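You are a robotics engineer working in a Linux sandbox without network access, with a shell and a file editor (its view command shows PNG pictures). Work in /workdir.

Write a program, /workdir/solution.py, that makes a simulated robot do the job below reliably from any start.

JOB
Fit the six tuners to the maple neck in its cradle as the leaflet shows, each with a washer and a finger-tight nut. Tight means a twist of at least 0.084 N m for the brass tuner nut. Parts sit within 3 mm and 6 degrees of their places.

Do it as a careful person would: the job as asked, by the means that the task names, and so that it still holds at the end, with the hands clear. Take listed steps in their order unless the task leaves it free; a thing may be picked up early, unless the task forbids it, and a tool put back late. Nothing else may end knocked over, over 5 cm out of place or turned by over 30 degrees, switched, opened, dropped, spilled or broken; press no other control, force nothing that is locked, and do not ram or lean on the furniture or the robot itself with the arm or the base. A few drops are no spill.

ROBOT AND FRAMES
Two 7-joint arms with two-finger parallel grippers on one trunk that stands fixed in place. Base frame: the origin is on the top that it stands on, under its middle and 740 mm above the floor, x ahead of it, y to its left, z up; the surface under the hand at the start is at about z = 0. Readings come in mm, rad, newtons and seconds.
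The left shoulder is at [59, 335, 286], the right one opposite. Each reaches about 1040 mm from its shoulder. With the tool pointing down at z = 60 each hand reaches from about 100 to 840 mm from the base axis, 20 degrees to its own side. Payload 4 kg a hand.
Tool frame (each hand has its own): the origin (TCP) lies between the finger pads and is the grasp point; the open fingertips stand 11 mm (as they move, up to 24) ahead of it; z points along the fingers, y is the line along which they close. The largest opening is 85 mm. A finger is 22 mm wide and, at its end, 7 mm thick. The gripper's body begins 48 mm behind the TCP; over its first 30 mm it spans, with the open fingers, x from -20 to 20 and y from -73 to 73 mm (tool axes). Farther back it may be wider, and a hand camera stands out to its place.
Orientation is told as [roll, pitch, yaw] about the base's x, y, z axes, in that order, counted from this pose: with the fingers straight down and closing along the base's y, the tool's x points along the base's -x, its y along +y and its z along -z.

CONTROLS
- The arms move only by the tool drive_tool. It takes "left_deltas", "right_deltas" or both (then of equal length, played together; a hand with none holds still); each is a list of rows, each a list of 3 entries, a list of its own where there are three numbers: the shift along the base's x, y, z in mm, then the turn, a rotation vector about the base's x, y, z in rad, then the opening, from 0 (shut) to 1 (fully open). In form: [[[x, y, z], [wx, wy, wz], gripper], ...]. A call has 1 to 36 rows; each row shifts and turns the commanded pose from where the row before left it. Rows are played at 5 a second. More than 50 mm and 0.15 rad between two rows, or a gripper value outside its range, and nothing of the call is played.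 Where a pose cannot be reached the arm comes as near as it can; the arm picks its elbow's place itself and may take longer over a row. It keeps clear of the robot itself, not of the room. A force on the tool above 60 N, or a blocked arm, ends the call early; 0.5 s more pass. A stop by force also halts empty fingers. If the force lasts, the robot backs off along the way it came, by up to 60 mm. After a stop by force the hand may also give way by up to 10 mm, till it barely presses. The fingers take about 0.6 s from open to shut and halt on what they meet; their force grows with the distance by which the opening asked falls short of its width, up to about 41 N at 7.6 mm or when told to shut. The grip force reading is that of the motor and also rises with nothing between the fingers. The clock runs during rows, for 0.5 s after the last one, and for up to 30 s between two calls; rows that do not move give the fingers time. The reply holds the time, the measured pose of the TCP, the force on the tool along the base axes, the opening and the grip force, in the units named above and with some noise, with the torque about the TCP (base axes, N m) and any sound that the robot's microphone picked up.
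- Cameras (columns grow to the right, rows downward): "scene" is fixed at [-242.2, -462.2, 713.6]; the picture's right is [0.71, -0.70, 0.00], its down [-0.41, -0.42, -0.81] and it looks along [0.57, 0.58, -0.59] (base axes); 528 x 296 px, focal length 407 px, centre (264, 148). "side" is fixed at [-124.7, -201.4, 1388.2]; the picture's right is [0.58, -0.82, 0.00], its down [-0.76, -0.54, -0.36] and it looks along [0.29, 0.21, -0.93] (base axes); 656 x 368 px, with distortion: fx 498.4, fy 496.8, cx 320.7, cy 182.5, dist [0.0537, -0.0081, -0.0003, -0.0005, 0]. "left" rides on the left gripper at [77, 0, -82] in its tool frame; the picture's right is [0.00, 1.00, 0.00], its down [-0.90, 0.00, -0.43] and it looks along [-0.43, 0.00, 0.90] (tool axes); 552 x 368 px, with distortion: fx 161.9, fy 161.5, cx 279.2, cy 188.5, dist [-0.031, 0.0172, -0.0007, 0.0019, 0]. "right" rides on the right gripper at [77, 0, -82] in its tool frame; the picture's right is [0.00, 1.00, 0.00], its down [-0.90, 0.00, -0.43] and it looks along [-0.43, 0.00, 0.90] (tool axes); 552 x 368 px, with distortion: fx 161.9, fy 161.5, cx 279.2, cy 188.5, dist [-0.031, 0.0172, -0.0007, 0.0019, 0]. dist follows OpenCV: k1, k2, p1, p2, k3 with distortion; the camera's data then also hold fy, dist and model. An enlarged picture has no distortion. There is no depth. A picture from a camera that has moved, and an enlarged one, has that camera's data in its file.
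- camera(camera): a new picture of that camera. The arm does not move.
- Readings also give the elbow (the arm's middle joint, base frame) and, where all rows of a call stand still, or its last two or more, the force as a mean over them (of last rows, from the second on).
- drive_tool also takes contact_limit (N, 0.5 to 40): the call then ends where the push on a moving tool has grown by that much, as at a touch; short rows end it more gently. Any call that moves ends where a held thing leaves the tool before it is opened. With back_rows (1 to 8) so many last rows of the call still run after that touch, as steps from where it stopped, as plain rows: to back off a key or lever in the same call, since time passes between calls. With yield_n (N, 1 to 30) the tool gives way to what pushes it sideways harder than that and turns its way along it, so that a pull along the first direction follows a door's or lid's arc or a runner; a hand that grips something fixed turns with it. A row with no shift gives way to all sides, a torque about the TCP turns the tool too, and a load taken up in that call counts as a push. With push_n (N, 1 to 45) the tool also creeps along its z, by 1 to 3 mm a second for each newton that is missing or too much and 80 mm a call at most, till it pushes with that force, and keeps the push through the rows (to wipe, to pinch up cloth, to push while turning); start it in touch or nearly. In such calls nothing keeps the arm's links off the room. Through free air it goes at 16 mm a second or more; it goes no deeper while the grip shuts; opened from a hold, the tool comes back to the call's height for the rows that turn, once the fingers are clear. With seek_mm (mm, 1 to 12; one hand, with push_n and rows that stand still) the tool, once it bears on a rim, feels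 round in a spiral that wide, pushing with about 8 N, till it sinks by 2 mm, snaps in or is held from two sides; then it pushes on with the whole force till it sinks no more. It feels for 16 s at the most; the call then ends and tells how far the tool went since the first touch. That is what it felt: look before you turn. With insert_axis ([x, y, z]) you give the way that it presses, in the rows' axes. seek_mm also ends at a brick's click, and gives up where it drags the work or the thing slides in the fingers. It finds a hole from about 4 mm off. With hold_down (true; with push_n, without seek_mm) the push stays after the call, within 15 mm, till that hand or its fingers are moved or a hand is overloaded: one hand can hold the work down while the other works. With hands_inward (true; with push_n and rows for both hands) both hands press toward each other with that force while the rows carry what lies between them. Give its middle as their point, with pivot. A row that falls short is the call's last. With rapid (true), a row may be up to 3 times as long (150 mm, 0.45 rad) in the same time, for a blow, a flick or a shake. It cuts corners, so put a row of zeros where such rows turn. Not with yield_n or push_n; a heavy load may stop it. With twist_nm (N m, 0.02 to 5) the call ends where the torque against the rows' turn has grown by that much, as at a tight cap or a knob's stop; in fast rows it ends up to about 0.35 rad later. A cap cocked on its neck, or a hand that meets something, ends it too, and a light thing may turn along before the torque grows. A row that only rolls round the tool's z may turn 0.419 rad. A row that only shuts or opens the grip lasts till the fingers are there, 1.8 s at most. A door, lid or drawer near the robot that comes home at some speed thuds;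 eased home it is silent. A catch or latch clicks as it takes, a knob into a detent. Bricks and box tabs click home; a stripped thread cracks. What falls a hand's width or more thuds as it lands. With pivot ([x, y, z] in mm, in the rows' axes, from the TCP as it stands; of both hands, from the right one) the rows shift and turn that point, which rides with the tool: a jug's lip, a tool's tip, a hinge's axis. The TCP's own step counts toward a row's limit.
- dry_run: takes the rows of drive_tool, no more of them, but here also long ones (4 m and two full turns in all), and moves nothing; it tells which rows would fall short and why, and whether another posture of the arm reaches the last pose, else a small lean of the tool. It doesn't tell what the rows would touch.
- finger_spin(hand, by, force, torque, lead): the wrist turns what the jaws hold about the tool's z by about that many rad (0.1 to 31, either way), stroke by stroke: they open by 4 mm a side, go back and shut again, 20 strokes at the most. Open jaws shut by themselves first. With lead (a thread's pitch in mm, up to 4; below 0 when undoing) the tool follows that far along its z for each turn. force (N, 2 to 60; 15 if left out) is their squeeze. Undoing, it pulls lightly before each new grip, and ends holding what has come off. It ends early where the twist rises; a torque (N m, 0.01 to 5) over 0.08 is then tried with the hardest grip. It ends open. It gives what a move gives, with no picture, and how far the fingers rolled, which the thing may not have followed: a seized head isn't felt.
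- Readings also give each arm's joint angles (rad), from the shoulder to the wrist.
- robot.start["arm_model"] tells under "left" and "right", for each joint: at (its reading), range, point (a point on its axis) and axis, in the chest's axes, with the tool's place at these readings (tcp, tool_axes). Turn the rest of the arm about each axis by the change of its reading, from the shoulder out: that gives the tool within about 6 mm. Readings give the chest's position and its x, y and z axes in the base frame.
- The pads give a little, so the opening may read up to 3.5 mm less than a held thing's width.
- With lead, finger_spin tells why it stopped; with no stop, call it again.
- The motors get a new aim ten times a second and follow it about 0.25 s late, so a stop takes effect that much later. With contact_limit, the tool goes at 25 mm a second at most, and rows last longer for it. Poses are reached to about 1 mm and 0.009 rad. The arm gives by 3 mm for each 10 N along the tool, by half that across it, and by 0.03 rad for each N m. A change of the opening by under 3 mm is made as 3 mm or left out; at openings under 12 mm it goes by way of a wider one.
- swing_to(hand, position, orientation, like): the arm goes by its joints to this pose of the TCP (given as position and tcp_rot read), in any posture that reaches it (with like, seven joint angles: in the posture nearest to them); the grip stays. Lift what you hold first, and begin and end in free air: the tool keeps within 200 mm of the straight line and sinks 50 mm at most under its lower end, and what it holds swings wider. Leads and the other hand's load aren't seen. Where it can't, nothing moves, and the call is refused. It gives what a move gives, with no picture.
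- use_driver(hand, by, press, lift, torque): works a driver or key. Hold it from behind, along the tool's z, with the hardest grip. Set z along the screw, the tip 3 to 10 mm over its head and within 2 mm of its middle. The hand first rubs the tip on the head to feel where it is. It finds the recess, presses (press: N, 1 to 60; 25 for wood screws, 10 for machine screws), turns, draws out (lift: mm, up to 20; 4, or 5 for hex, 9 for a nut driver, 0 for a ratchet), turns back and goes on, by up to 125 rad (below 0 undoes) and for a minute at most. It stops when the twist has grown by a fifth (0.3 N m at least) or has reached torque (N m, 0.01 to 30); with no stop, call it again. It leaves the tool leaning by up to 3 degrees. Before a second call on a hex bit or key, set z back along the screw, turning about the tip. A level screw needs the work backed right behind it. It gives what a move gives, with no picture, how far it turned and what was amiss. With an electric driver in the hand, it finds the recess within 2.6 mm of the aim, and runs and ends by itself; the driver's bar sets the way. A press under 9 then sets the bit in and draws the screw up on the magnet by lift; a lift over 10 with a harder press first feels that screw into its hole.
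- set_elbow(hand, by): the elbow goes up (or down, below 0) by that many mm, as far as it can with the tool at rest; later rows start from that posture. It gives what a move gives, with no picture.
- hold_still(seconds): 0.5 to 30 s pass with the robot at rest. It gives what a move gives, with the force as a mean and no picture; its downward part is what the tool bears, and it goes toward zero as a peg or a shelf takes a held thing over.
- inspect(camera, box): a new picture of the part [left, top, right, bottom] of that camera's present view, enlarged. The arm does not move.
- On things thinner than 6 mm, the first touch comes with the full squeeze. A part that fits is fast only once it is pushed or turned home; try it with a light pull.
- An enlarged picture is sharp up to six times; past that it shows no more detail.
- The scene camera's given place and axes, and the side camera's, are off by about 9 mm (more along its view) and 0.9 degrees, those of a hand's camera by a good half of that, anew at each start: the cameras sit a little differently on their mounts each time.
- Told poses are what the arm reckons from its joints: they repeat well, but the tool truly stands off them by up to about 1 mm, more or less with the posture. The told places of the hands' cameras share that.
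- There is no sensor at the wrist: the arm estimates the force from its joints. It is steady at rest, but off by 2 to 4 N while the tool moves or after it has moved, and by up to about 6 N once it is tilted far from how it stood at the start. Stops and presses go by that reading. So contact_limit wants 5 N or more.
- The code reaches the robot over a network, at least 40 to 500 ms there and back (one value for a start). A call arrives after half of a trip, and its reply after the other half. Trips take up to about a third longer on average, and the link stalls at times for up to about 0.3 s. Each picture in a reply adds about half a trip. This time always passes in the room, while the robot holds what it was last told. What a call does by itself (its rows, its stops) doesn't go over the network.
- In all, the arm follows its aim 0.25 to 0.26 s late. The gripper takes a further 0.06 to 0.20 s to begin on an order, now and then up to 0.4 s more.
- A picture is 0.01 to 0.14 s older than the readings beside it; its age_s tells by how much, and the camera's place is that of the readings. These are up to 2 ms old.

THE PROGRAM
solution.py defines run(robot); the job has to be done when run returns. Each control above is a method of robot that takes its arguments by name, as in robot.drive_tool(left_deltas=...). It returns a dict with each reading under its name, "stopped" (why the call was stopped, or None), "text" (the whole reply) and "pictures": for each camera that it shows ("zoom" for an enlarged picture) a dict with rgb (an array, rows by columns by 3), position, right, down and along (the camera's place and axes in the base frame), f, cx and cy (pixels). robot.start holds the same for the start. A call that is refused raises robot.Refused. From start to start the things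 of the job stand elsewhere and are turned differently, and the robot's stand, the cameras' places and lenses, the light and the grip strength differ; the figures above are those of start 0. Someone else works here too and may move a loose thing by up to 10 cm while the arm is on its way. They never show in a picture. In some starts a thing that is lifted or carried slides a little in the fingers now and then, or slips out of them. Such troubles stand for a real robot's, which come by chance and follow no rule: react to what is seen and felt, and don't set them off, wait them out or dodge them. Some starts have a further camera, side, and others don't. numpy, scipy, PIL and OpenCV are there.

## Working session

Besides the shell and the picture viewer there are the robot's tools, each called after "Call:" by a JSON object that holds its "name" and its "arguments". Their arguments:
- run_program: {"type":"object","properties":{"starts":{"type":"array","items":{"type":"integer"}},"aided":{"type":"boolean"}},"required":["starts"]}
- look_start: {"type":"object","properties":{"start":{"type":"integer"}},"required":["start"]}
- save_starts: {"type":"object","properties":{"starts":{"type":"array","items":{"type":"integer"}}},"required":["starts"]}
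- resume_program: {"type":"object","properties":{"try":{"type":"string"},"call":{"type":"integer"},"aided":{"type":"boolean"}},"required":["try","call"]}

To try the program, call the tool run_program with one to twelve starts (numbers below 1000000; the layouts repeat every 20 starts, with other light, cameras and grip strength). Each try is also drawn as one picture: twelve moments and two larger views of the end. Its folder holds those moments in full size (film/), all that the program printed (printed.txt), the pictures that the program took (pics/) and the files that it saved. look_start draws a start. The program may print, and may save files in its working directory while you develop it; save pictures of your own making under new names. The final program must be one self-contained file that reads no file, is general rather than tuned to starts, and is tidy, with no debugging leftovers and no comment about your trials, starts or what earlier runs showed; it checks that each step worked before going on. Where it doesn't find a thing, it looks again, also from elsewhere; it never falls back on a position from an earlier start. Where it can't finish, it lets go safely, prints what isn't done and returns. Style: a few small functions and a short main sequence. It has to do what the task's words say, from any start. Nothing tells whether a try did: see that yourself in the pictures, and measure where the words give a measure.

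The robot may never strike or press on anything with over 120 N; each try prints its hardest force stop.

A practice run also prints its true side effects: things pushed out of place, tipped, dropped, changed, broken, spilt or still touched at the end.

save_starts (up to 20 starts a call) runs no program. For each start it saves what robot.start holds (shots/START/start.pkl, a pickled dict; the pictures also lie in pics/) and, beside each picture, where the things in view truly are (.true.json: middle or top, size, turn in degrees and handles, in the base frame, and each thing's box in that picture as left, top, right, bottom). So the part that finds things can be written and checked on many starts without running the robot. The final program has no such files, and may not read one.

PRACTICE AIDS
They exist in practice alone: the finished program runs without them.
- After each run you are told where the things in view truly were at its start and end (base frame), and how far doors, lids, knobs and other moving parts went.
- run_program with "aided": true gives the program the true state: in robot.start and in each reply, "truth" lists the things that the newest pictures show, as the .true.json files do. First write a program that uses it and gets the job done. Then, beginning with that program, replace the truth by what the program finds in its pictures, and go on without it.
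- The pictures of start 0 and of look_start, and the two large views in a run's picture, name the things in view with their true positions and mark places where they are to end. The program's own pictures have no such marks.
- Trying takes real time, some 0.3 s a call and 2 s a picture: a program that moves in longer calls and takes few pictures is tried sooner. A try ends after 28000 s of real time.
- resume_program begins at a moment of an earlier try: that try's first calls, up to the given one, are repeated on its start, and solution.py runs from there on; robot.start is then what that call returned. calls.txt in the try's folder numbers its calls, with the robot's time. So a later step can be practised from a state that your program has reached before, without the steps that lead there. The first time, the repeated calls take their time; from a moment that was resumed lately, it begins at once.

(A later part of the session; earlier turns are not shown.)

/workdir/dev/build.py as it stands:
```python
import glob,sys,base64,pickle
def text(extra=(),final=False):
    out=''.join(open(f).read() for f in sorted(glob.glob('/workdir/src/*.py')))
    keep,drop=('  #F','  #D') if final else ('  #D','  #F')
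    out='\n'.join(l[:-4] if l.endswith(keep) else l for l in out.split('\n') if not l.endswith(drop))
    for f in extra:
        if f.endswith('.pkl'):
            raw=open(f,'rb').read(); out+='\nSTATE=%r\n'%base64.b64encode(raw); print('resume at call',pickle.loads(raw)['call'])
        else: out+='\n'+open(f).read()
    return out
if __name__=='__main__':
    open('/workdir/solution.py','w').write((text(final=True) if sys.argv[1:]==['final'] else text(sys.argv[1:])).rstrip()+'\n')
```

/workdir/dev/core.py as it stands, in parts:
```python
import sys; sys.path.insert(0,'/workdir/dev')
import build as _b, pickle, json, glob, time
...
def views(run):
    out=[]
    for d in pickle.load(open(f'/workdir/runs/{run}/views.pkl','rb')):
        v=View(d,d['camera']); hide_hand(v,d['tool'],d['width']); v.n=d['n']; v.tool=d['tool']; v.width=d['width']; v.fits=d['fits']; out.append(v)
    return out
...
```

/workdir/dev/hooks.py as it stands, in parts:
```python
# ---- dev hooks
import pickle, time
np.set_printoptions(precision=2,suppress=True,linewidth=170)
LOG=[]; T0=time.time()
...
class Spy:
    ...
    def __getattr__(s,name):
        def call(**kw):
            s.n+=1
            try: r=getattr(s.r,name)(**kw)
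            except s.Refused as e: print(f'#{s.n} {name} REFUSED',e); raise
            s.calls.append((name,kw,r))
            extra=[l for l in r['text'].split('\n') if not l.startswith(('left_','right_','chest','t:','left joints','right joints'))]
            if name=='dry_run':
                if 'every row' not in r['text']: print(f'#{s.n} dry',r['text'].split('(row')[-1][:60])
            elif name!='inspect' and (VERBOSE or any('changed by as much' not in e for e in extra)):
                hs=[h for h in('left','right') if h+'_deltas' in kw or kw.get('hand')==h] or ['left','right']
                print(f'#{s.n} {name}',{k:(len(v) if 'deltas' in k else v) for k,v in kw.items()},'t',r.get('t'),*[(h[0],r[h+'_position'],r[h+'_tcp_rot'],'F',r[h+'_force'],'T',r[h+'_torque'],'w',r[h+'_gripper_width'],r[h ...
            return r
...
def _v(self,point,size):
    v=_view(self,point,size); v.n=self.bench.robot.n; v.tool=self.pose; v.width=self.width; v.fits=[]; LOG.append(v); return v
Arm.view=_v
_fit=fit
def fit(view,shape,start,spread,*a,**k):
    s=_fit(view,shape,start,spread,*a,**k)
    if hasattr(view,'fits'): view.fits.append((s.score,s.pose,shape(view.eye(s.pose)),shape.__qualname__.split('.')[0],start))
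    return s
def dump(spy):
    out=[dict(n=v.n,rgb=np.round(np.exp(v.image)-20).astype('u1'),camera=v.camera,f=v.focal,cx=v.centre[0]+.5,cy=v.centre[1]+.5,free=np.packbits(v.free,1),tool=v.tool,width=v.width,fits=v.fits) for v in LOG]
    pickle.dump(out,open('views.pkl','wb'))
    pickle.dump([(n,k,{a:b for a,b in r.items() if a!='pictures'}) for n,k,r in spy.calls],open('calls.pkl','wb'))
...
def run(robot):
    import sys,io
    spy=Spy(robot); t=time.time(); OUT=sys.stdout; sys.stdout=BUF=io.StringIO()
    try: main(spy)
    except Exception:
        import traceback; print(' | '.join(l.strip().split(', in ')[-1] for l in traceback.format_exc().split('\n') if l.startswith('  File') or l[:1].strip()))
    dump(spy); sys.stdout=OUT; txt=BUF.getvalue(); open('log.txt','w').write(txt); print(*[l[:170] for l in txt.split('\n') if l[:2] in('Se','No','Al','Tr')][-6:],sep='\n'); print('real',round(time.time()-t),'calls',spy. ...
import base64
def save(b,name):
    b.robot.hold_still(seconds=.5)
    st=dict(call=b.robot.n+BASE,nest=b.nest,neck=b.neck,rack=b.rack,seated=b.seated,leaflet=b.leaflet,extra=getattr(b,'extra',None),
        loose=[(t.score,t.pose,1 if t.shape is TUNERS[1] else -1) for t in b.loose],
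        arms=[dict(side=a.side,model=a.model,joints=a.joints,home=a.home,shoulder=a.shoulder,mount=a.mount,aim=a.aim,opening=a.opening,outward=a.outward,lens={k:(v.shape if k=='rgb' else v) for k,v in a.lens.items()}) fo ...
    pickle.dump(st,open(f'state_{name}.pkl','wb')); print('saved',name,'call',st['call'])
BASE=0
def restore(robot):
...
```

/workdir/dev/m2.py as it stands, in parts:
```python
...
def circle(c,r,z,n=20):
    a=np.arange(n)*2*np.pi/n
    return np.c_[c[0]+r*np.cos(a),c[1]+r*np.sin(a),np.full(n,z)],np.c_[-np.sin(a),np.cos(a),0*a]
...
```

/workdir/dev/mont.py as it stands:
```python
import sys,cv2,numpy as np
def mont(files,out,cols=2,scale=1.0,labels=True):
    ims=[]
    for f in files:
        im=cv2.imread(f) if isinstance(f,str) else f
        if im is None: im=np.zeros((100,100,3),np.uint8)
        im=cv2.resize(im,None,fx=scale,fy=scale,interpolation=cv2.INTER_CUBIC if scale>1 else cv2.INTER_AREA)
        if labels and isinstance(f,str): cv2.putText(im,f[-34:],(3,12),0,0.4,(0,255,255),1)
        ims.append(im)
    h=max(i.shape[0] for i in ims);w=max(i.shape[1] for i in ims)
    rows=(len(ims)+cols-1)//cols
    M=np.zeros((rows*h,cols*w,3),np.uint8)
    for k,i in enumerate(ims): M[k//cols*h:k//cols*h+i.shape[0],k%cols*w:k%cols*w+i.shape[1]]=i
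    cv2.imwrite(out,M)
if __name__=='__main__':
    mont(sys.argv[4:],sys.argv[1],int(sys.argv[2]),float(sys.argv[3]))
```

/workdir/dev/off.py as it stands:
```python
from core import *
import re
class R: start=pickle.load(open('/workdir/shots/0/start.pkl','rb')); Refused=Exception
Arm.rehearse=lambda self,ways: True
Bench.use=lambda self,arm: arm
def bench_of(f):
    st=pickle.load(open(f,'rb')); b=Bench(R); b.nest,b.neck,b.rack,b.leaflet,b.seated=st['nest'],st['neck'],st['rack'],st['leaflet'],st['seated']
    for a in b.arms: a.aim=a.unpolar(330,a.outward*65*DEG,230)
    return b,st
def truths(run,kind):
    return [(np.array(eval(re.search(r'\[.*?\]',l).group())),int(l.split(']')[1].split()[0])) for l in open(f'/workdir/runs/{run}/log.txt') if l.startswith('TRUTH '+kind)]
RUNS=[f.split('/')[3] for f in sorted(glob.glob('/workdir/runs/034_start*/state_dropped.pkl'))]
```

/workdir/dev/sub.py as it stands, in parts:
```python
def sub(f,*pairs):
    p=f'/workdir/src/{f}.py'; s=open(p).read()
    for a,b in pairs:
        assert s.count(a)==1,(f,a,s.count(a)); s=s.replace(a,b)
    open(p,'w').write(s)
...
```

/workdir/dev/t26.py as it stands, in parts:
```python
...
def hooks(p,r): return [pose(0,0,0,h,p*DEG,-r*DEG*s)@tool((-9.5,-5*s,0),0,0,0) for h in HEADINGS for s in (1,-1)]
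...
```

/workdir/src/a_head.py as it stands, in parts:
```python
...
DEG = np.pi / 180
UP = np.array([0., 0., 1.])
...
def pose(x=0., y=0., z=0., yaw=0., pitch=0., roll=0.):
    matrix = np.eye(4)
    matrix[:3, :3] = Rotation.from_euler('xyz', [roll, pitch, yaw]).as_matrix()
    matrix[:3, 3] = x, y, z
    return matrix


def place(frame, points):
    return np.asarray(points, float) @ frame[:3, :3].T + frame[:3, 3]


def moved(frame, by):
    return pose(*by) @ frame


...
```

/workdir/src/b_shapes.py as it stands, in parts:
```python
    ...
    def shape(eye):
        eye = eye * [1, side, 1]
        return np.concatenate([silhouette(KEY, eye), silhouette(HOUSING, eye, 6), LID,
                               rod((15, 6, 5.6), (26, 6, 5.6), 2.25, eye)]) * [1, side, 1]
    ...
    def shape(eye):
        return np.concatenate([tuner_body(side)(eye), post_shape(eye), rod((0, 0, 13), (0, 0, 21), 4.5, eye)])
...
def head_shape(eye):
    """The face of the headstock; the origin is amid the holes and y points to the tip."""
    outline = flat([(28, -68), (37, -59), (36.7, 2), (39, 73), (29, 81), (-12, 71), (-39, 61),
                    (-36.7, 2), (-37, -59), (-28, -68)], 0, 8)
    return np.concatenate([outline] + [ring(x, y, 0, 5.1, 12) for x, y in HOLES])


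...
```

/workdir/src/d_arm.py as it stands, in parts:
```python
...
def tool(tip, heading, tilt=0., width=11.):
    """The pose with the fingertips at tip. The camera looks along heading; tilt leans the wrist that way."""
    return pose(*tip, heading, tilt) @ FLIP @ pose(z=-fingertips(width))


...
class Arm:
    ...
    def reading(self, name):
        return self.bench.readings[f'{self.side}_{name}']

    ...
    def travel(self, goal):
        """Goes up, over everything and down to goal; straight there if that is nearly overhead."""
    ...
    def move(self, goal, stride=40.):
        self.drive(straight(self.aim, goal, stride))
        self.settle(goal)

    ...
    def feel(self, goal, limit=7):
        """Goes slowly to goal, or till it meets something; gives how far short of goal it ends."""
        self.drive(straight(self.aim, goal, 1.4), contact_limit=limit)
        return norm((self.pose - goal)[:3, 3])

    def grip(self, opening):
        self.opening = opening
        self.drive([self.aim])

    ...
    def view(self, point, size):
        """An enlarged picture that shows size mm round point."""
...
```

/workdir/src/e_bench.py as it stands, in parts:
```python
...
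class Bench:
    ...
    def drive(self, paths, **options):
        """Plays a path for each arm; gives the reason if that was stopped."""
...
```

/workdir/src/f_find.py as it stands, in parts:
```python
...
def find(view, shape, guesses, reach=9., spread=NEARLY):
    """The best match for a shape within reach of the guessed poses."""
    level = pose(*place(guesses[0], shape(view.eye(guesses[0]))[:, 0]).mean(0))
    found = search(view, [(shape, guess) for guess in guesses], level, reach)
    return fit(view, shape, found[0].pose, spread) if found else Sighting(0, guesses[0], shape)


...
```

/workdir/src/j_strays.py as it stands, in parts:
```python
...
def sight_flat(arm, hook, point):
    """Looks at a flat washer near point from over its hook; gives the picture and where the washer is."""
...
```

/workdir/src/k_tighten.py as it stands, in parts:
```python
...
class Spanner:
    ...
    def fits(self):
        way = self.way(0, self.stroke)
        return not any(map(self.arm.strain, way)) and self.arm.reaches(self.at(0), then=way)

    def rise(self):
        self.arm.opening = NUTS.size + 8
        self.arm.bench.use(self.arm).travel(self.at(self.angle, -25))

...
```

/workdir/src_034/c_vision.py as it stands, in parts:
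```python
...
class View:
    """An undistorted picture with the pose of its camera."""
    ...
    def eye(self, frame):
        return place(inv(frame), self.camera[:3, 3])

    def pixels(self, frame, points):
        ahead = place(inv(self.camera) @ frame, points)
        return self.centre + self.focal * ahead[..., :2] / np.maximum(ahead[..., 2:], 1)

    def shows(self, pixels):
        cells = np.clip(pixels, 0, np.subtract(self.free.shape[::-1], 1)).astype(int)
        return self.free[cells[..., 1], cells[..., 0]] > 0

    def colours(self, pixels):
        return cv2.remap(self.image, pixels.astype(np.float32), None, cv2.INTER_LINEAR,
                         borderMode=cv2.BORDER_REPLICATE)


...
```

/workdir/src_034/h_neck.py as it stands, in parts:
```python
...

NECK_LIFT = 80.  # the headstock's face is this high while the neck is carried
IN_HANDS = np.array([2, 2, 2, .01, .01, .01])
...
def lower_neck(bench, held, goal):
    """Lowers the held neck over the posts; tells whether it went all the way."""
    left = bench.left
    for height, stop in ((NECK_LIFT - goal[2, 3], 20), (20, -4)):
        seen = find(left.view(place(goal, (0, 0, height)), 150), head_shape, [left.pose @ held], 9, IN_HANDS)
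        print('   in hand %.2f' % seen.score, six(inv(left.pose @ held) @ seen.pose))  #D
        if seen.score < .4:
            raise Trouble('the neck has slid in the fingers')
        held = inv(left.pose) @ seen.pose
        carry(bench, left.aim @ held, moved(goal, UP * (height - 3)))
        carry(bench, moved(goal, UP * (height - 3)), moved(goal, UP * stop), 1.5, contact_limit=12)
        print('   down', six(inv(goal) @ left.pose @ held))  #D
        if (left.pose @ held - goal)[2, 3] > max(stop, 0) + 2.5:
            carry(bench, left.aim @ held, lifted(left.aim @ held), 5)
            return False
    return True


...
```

View /workdir/runs/039_start16/film.png

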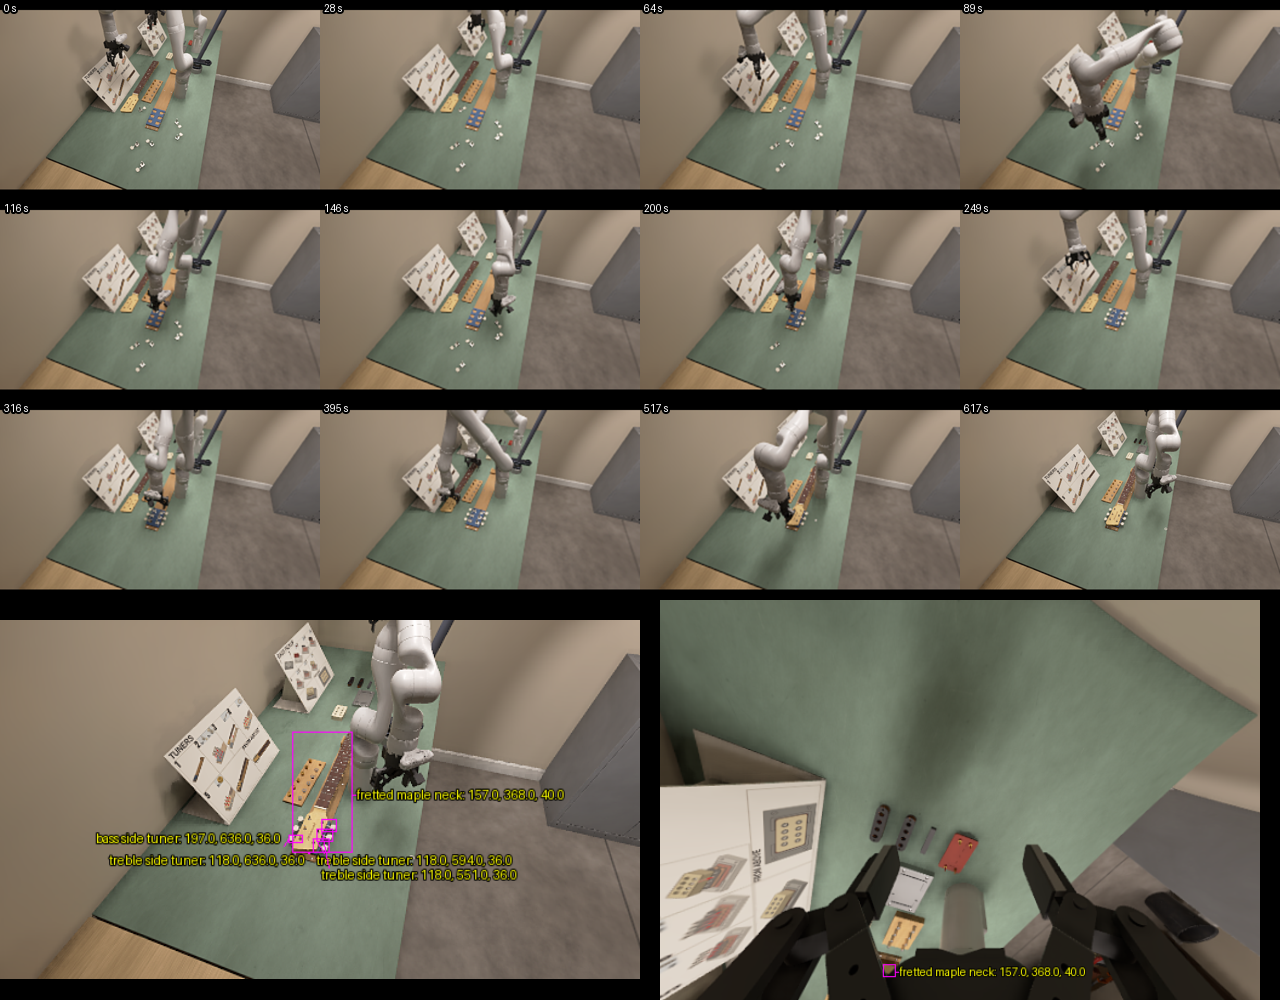

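```bash
cd /workdir; cp -r src src_039; cat dev/sub.py; cat > /tmp/p.py <<'EOF'
import sys; sys.path.insert(0,'/workdir/dev')
from sub import *
sub('h_neck',("NECK_LIFT = 80.  # the headstock's face is this high while the neck is carried","NECK_LIFT = 105.  # with the headstock's face this high, the neck clears the posts even if it sags"),
("""    left = bench.left
    for height, stop in ((NECK_LIFT - goal[2, 3], 20), (20, -4)):
""","""    left, stages = bench.left, (NECK_LIFT - goal[2, 3], 42, 20, -4)
    for height, stop in zip(stages, stages[1:]):
"""))
s=open('/workdir/dev/hooks.py').read()
s=s.replace("s.calls.append((name,kw,r))","s.calls.append((name,kw,{a:b for a,b in r.items() if a!='pictures'}))")
s=s.replace("v.fits=[]; LOG.append(v); return v","v.fits=[]\n    LOG.append(dict(n=v.n,jpg=cv2.imencode('.png',np.round(np.exp(v.image)-20).astype('u1'))[1],camera=v.camera,f=v.focal,cx=v.centre[0]+.5,cy=v.centre[1]+.5,free=np.packbits(v.free,1),tool=v.tool,width=v.width,fits=v.fits)); return v")
a=s.index("    out=[dict(n=v.n"); b=s.index("    pickle.dump(out,")
s=s[:a]+"    out=LOG\n"+s[b:]
s=s.replace("view.fits.append((s.score,s.pose,shape(view.eye(s.pose)),","view.fits.append((s.score,s.pose,shape(view.eye(s.pose)).astype('f4'),")
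s=s.replace("print('real',round(time.time()-t),'calls',spy.n)","import resource; print('real',round(time.time()-t),'calls',spy.n,'MB',resource.getrusage(0).ru_maxrss//1024)")
s=s.replace("pickle.dump(st,open(f'state_{name}.pkl','wb')); print('saved',name,'call',st['call'])","pickle.dump(st,open(f'state_{name}.pkl','wb')); print('saved',name,'call',st['call']); open('log.txt','w').write(sys.stdout.getvalue())")
s=s.replace("import pickle, time","import pickle, time, sys")
open('/workdir/dev/hooks.py','w').write(s)
EOF
python3 /tmp/p.py; cat dev/core.py | cut -c1-220; cat dev/t22.py | cut -c1-220
```

```text
def sub(f,*pairs):
    p=f'/workdir/src/{f}.py'; s=open(p).read()
    for a,b in pairs:
        assert s.count(a)==1,(f,a,s.count(a)); s=s.replace(a,b)
    open(p,'w').write(s)
def between(f,a,b,new):
    p=f'/workdir/src/{f}.py'; s=open(p).read()
    i=s.index(a); j=s.index(b,i) if b else len(s)
    open(p,'w').write(s[:i]+new+s[j:])
import sys; sys.path.insert(0,'/workdir/dev')
import build as _b, pickle, json, glob, time
exec(compile(_b.text(),'solution','exec'),globals())
from mont import mont
np.set_printoptions(precision=2,suppress=True,linewidth=170)
def six(T):
    r,p,y=Rotation.from_matrix(T[:3,:3]).as_euler('xyz')/DEG
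    return np.r_[T[:3,3],y,p,r]
def rgb(view): return np.clip(np.exp(view.image)-20,0,255).astype('u1')
def draw(view,sights,scale=1.5,text='',gamma=.8):
    im=(255*(rgb(view)[...,::-1]/255)**gamma).astype('u1')
    im=cv2.resize(im,None,fx=scale,fy=scale,interpolation=cv2.INTER_CUBIC)
    for s in sights:
        px=view.pixels(s.pose,s.shape(view.eye(s.pose)))[:,0]
        for u in px:
            if abs(u).max()<3000: cv2.circle(im,tuple(int(a) for a in ((u+.5)*scale-.5)*16),16,(0,0,255),-1,cv2.LINE_AA,4)
        u=px.mean(0)*scale
        if abs(u).max()<3000: cv2.putText(im,'%.2f'%s.score,(int(u[0]),int(u[1])),0,.45,(255,255,0),1)
    cv2.putText(im,text,(3,14),0,.45,(0,255,255),1)
    return im
def views(run):
    out=[]
    for d in pickle.load(open(f'/workdir/runs/{run}/views.pkl','rb')):
        v=View(d,d['camera']); hide_hand(v,d['tool'],d['width']); v.n=d['n']; v.tool=d['tool']; v.width=d['width']; v.fits=d['fits']; out.append(v)
    return out
def overlay(v,least=.3,scale=1.):
    S=[Sighting(s,p,(lambda e:lambda eye:e)(e)) for s,p,e,name,st in v.fits if s>least]
    im=draw(v,S,scale,'#%d'%v.n)
    c=cv2.findContours(cv2.resize(v.free,None,fx=scale,fy=scale,interpolation=0),cv2.RETR_LIST,cv2.CHAIN_APPROX_SIMPLE)[0]; cv2.drawContours(im,c,-1,(255,128,0),1)
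    return im
def tsix(T): return six(T@FLIP)
from core import *
# offline planning check on saved layouts
class R: start=pickle.load(open('/workdir/shots/0/start.pkl','rb')); Refused=Exception
Arm.rehearse=lambda self,ways: (WAYS.append(ways) or True)
Bench.use=lambda self,arm: arm
for f in sorted(glob.glob('/workdir/runs/028_start*/state_get_ready.pkl')+glob.glob('/workdir/runs/034_start*/state_get_ready.pkl')):
    st=pickle.load(open(f,'rb')); b=Bench(R); b.nest,b.neck,b.rack,b.leaflet=st['nest'],st['neck'],st['rack'],st['leaflet']
    b.loose=[Sighting(s,p,TUNERS[d]) for s,p,d in st['loose']]
    for a in b.arms: a.aim=a.unpolar(330,a.outward*65*DEG,230,np.pi,0)
    out=[]; t=time.time()
    for k in range(6):
        b.loose.sort(key=lambda t:apart(t.pose,b.nest)); tu=b.loose.pop(0); WAYS=[]
        free={k:p for k,p in pockets(b).items() if tu.shape is TUNERS[k[0]] and k not in b.seated}
        c=plan(b,tu.pose,SEATING_GRIPS,free.values())
        if c:
            a,g,p=c; b.seated.update({k:p for k in free if free[k] is p}); w=WAYS[-1][1]
            out.append('%s%d/%d/%d/%d'%(a.side[0],round(tilt_of(g)/DEG),len(w),max(x[2,3] for x in w),max(map(a.strain,[x for x in w if x[2,3]>100]))))
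        else: out.append('NONE'); b.seated[list(free)[0]]=list(free.values())[0]
    try: g=plan_neck(b); n=[round(tilt_of(x)/DEG) for x in g]
    except Trouble: n='NO'
    print(f.split('/')[3],*out,n,'%.1fs'%(time.time()-t))
```

```bash
cd /workdir/dev; cat > t25.py <<'EOF'
from off import *
for run in RUNS:
    b,st=bench_of(f'/workdir/runs/{run}/state_dropped.pkl')
    print(run[9:],'W',*['(%d,%d,%d|%d)'%(*place(inv(b.nest),p)[:2],p[2],t) for p,t in truths(run,'her')],'N',*['(%d,%d,%d|%d)'%(*place(inv(b.nest),p)[:2],p[2],t) for p,t in truths(run,'nut')])
EOF
python3 t25.py | cut -c1-300
```

```text
0 W (10,134,1|0) (7,8,40|0) (64,-122,1|0) (-8,43,40|180) (89,-129,1|180) (-57,-37,1|0) N (116,-119,3|0) (96,-76,3|180) (131,-241,15|0)
10 W (68,-117,13|180) (53,-44,1|180) (72,-189,13|0) (17,-194,9|0) (78,-224,14|10) (70,-225,13|0) N (77,-41,3|180) (29,-21,42|0) (21,0,51|0)
12 W (37,23,40|0) (73,-126,1|0) (221,65,7|90) (10,-144,9|180) (114,-222,13|0) (58,-216,1|180) N (100,-88,3|0) (66,-66,3|180) (147,-235,15|0)
14 W (95,-175,21|0) (66,-145,1|0) (33,-25,40|0) (92,-278,13|180) (54,-82,1|0) (115,-364,13|180) N (191,-141,3|0) (123,-163,15|180) (84,-65,3|0)
15 W (94,-102,1|0) (7,32,40|0) (55,38,1|180) (75,-188,1|180) (88,-63,1|180) (117,-297,13|180) N (75,15,7|90) (135,-201,19|90) (121,-246,15|0)
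16 W (89,-80,1|0) (-19,23,40|180) (86,-189,13|180) (52,-175,2|6) (27,-53,40|0) (53,-160,1|180) N (143,-39,3|180) (120,-88,7|90) (121,-124,15|180)
18 W (8,65,40|180) (53,-170,1|180) (56,-90,1|180) (-26,33,40|0) (72,-340,8|112) (-20,-40,40|0) N (140,-178,23|0) (111,-158,15|0) (91,-153,15|0)
3 W (81,-82,1|0) (19,18,40|0) (102,-230,13|180) (87,-267,14|10) (89,-260,13|180) (0,-88,55|0) N (49,12,7|61) (120,-109,7|90) (155,-223,7|90)
8 W (93,-126,1|180) (53,-138,1|180) (78,-173,7|90) (67,-128,1|0) (22,-40,40|0) (71,-235,1|180) N (128,-103,7|90) (-123,-26,7|90) (119,-240,15|180)
9 W (37,23,40|0) (-61,60,1|180) (96,-211,13|0) (53,-192,1|180) (60,-86,1|0) (61,-120,1|180) N (209,-233,3|180) (135,-199,15|0) (78,-126,3|0)
```

```bash
cd /workdir; python3 - <<'EOF'
s=open('dev/core.py').read()
s=s.replace("        v=View(d,d['camera'])","        if 'jpg' in d: d['rgb']=cv2.imdecode(d['jpg'],1)\n        v=View(d,d['camera'])")
open('dev/core.py','w').write(s)
EOF
cd dev; sed -i "s/glob.glob('\/workdir\/runs\/034_start\*\/state_get_ready.pkl'))/glob.glob('\/workdir\/runs\/039_start*\/state_get_ready.pkl'))/" t22.py; python3 t22.py | awk '{print $1,$(NF-2),$(NF-1)}' | tr '\n' ';'; echo; cat e12.py | cut -c1-200; grep -A2 -h '^washer' ../runs/039_start{3,8,10,11,15,19}/log.txt | grep width | awk '{print $2}' | tr '\n' ' '
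```

```text
028_start0 [20, 0];028_start1 [0, 0];028_start16 [0, 0];028_start17 [0, 0];028_start2 [-5, 0];028_start3 [10, 0];028_start4 [0, 0];028_start5 [10, 0];028_start6 [20, 0];028_start7 [10, 0];028_start9 [20, 0];039_start0 [20, 0];039_start10 [0, 0];039_start11 [10, 12];039_start12 [20, 0];039_start13 [0, 0];039_start15 [20, 0];039_start16 [0, 0];039_start19 [20, 0];039_start3 [10, 0];039_start6 [20, 0];039_start8 [20, 0];039_start9 [20, 0];
def main(robot):
    b=restore(robot); a=b.left
    for x in b.arms: x.aim=x.pose
    W=np.array([300,640,1.6]); H=np.pi
    def see(W):
        a.opening=30; a.travel(tool(W+UP*30,H,0,30))
        s=find(a.view(W,200),washer_shape,[pose(*W)],70,np.array([3,3,0,0,0,0])); W=s.pose[:3,3]
        a.move(tool(W+UP*30,H,0,30)); s=find(a.view(W,70),washer_shape,[pose(*W)],9,np.array([3,3,0,0,0,0]))
        return s.pose[:3,3]
    def hook(W,G,pitch,roll,corner,press,moves):
        R=pose(yaw=H,pitch=pitch*DEG,roll=roll*DEG)
        g=pose(*W[:2],0)@R@pose(*-np.array(corner))@FLIP@pose(z=-fingertips(G))
        a.opening=G; a.move(moved(g,UP*25)); a.grip(G); a.move(moved(g,UP*7)); a.feel(moved(g,UP*-4),5)
        z=(a.pose-g)[2,3]; a.drive([moved(a.aim,UP*-press)]); z2=(a.pose-g)[2,3]; f=a.reading('force')[2]; p0=a.pose[:3,3]
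        for m in moves: a.drive(straight(a.aim,moved(a.aim,pose(yaw=H)[:3,:3]@[*m,0]),5))
        f2=a.reading('force'); d=a.pose[:3,3]-p0; a.rise(25)
        N=see(W+d*[1,1,0]); T=pose(yaw=-H)[:3,:3]
        print(G,pitch,roll,moves,'z %.1f %.1f F %.1f'%(z,z2,f),f2,'hand',(T@d)[:2],'washer',(T@(N-W))[:2])
        return N
    W=see(W); print(W)
    # upright press-drag
    W=hook(W,0,0,0,(0,0,0),1,[(30,0)])
    W=hook(W,0,0,0,(0,0,0),1,[(0,-30)])
    # one finger's edge in the hole
    W=hook(W,12,20,0,(9,10.3,0),1,[(50,0)])
    W=hook(W,12,20,0,(9,10.3,0),1,[(0,50)])
    W=hook(W,12,20,0,(9,10.3,0),1,[(0,-50)])
    W=hook(W,12,20,0,(9,10.3,0),1,[(-50,0)])
    # the shut fingers' corner in the hole
    W=hook(W,0,20,-20,(9.5,5,0),1,[(40,40)])
    W=hook(W,0,20,-20,(9.5,5,0),1,[(-40,-40)])
    W=hook(W,0,20,-20,(9.5,5,0),1,[(40,-40)])
    W=hook(W,0,20,-20,(9.5,5,0),1,[(-40,40)])
    W=hook(W,0,12,-12,(9.5,5,0),1,[(40,40)])
    W=hook(W,0,12,-12,(9.5,5,0),1,[(-40,-40)])
16.0 16.0 16.0 16.0 16.0 16.0 16.0 16.0 16.0 16.0 16.0 15.9 15.9 15.9 15.9 15.9 16.0 16.0 16.0 16.0 16.0 16.0 16.1 16.1 16.1 16.1 16.1 16.1 16.0 16.0 16.0 16.0 16.0 16.0 
```

```bash
cd /workdir; cat > dev/e14.py <<'EOF'
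def main(robot):
    b=restore(robot); a=b.left
    for x in b.arms: x.aim=x.pose
    W=np.array([300,640,0.]); H=np.pi*1.25
    a.opening=30; a.travel(tool(W+UP*30,np.pi,0,30))
    W=find(a.view(W,200),washer_shape,[pose(*W[:2],1.6)],70,np.array([3,3,0,0,0,0])).pose[:3,3]*[1,1,0]; home=W.copy()
    def true():
        t=[d['centre'] for d in b.readings.get('truth',[]) if 'washer' in d['name']]
        return min(t,key=lambda c:norm(np.subtract(c,W))) if t else None
    for pitch,roll,press in ((13,13,2),(20,20,2),(30,26,2),(30,26,1),(8,8,2)):
        hook=pose(0,0,0,H,pitch*DEG,roll*DEG)@tool((-9.5,5*np.sign(roll),0),0,0,0)
        lean_=np.arctan2(-hook[1,2],-hook[0,2]); out=[]
        _,W=sight_flat(a,hook,W)
        for ang in (0,180,135,-45,90,-90):
            d=np.array([np.cos(lean_+ang*DEG),np.sin(lean_+ang*DEG),0]); route=np.linspace(W,W+24*d,7)
            a.grip(0); a.move(moved(hook,route[0]+UP*8)); short=a.feel(moved(hook,route[0]-UP*4),6)
            a.drive([moved(hook,p+UP*(short-4-press)) for p in route],contact_limit=15); F=a.reading('force'); end=np.r_[(a.pose-hook)[:2,3],0]
            a.rise(38)
            try: _,N=sight_flat(a,hook,end)
            except Trouble:
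                N=find(a.view(end,200),washer_shape,[pose(*end[:2],1.6)],70,np.array([3,3,0,0,0,0])).pose[:3,3]*[1,1,0]
            out.append('%d: s%.1f F%.0f lag %.1f,%.1f'%(ang,short,F[2],(route[-1]-N)@d,(route[-1]-N)@np.cross(UP,d))); W=N
        print('RES',pitch,roll,press,' | '.join(out))
EOF
python3 dev/build.py dev/hooks.py runs/024_start2/state_flat.pkl dev/e14.py
```

```text
resume at call 173
```

Call:
{"name": "resume_program", "arguments": {"try": "024_start2", "call": 173, "aided": true}}

```text
start 2: the program ran to its end; ended at 649 s after 262 calls; force stops 0; side effects: none; picture: runs/040_start2/film.png
truly, at the start (base frame, mm): fretted maple neck middle [371.0, 273.0, 15.0], turned -91.0 degrees; bass side tuner middle [125.0, 690.0, 22.0], turned -101.0 degrees; tuner washer middle [249.0, 440.0, 21.0], turned -93.0 degrees; bass side tuner middle [282.0, 821.0, 22.0], turned -79.0 degrees; tuner washer middle [247.0, 400.0, 21.0], turned -93.0 degrees; bass side tuner middle [272.0, 513.0, 22.0], turned 125.0 degrees; tuner washer middle [245.0, 360.0, 21.0], turned -93.0 degrees; treble side tuner middle [-38.0, 663.0, 22.0], turned -58.0 degrees; tuner washer middle [242.0, 320.0, 21.0], turned -93.0 degrees; treble side tuner middle [242.0, 673.0, 22.0], turned 22.0 degrees; tuner washer middle [240.0, 280.0, 21.0], turned -93.0 degrees; treble side tuner middle [167.0, 822.0, 22.0], turned 161.0 degrees; tuner washer middle [238.0, 240.0, 21.0], turned -93.0 degrees; brass tuner nut middle [291.0, 438.0, 23.0], turned -93.0 degrees; brass tuner nut middle [289.0, 398.0, 23.0], turned -93.0 degrees; brass tuner nut middle [287.0, 358.0, 23.0], turned -93.0 degrees
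truly, at the end (base frame, mm): fretted maple neck middle [156.0, 318.0, 40.0], turned -90.0 degrees; bass side tuner middle [196.0, 585.0, 36.0], turned -89.0 degrees; tuner washer middle [289.0, 586.0, 1.0], turned -69.0 degrees; bass side tuner middle [196.0, 501.0, 36.0], turned -90.0 degrees; tuner washer middle [247.0, 400.0, 21.0], turned -93.0 degrees; bass side tuner middle [196.0, 543.0, 36.0], turned -90.0 degrees; tuner washer middle [245.0, 360.0, 21.0], turned -93.0 degrees; treble side tuner middle [117.0, 543.0, 36.0], turned -91.0 degrees; tuner washer middle [242.0, 320.0, 21.0], turned -93.0 degrees; treble side tuner middle [117.0, 585.0, 36.0], turned -91.0 degrees; treble side tuner middle [117.0, 501.0, 36.0], turned -90.0 degrees; brass tuner nut middle [291.0, 437.0, 23.0], turned -93.0 degrees; brass tuner nut middle [289.0, 398.0, 23.0], turned -93.0 degrees; brass tuner nut middle [287.0, 358.0, 23.0], turned -93.0 degrees; ceramic bar magnet middle [202.0, -510.0, 4.0], turned -90.0 degrees; pickup base plate middle [132.0, -510.0, 21.0], turned -90.0 degrees

real 150 calls 262 MB 122
```

```bash
cd /workdir; grep 'RES\|^#' runs/040_start2/log.txt | cut -c1-260 | head -30
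```

```text
RES 13 13 2 0: s4.7 F8 lag 2.2,-1.1 | 180: s5.3 F8 lag 1.6,-0.5 | 135: s4.7 F8 lag -0.6,2.0 | -45: s4.8 F7 lag 1.4,-1.8 | 90: s4.6 F7 lag -1.2,-0.5 | -90: s4.7 F8 lag 3.8,0.8
RES 20 20 2 0: s4.5 F7 lag 2.1,-0.2 | 180: s4.5 F9 lag 2.4,3.4 | 135: s4.9 F8 lag 0.2,2.8 | -45: s4.5 F8 lag 2.9,-0.5 | 90: s4.4 F7 lag -0.1,-1.0 | -90: s4.7 F8 lag 1.7,1.3
RES 30 26 2 0: s4.8 F8 lag 0.4,0.1 | 180: s4.7 F9 lag 2.6,2.0 | 135: s4.7 F8 lag 0.9,1.3 | -45: s4.7 F10 lag 3.2,-2.1 | 90: s4.8 F9 lag 0.6,0.1 | -90: s4.8 F9 lag 3.5,0.4
RES 30 26 1 0: s4.7 F5 lag 1.5,-0.2 | 180: s4.7 F8 lag 4.8,2.9 | 135: s4.8 F6 lag 0.3,1.4 | -45: s4.8 F6 lag 2.7,-2.4 | 90: s4.8 F5 lag -0.2,-0.1 | -90: s4.9 F6 lag 2.6,-0.7
RES 8 8 2 0: s5.1 F8 lag 1.1,-0.6 | 180: s5.3 F5 lag 10.3,1.5 | 135: s5.2 F8 lag 0.9,1.6 | -45: s5.3 F8 lag 3.5,0.0 | 90: s5.1 F8 lag -0.5,-1.7 | -90: s5.5 F6 lag 10.6,0.5
```

```bash
cd /workdir/dev; cat > t26.py <<'EOF'
from core import *
ims=[]
def ortho(v,frame,half=25,g=.125):
    t=np.arange(-half,half,g); P=np.stack(np.meshgrid(t,-t,0.),-1)[:,:,0]
    im=np.clip(np.exp(v.colours(v.pixels(frame,P)))-20,0,255).astype('u1')[...,::-1].copy()
    return im
def mark(im,pts,half=25,g=.125):
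    for x,y in pts: cv2.circle(im,(int((x+half)/g),int((half-y)/g)),1,(0,0,255),-1)
for run in ('039_start3','039_start10','039_start15'):
    V=views(run); c=[]
    for v in V:
        for s,p,e,name,st in v.fits:
            if name=='head_shape' and s>.75: c.append((norm(v.camera[:3,3]-place(p,(-39,61,0)))/v.focal+(0 if v.shows(v.pixels(p,np.array([[-55,75,0],[-20,75,0],[-50,40,0]]))).all() else 9),v,p))
    _,v,p=min(c,key=lambda c:c[0]); im=ortho(v,p@pose(-30,55)); mark(im,head_shape(0)[:,0,:2]-(-30,55)); mark(im,[(-9,6)]); ims.append(im)
    c=[(s,v,p) for v in V for s,p,e,name,st in v.fits if name=='rack_shape' and s>.6]
    _,v,p=c[-1]; im=ortho(v,p@pose(-30,115,-10)); mark(im,[(-7.5,10)]); ims.append(im)
mont(ims,'/workdir/view/a.png',3,1)
EOF
python3 t26.py
```

```text
Traceback (most recent call last):
  File "/workdir/dev/t26.py", line 14, in <module>
    _,v,p=min(c,key=lambda c:c[0]); im=ortho(v,p@pose(-30,55)); mark(im,head_shape(0)[:,0,:2]-(-30,55)); mark(im,[(-9,6)]); ims.append(im)
          ~~~^^^^^^^^^^^^^^^^^^^^^
ValueError: min() iterable argument is empty
```

View /workdir/view/a.png

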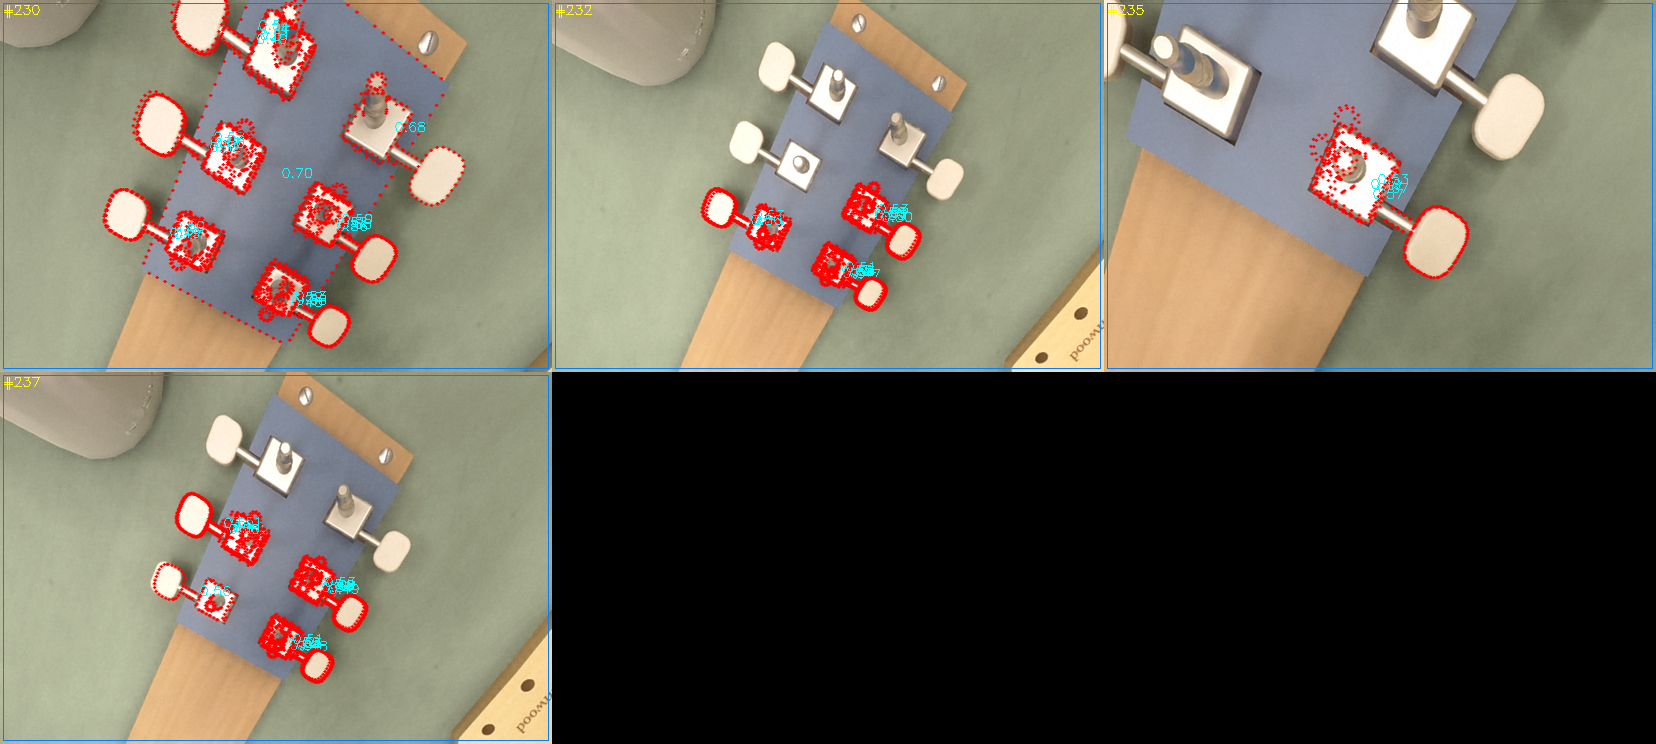

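```bash
cd /workdir/dev; python3 - <<'EOF'
from core import *
import collections
for r in ('039_start3','039_start10','039_start15'):
  print(collections.Counter((n,round(float(s),1)) for v in views(r) for s,p,e,n,st in v.fits if 'head' in n and s>.5))
EOF
```

```text
Counter({('head_shape', 0.9): 8, ('head_shape', 0.5): 2})
Counter({('head_shape', 0.7): 6, ('head_shape', 0.6): 4})
Counter({('head_shape', 0.8): 4, ('head_shape', 0.9): 3, ('head_shape', 0.5): 1})
```

```bash
cd /workdir/dev; sed -i "s/s>.75/s>.62/; s/and s>.6\]/and s>.5]/" t26.py; python3 t26.py
```

```text
(no output)
```

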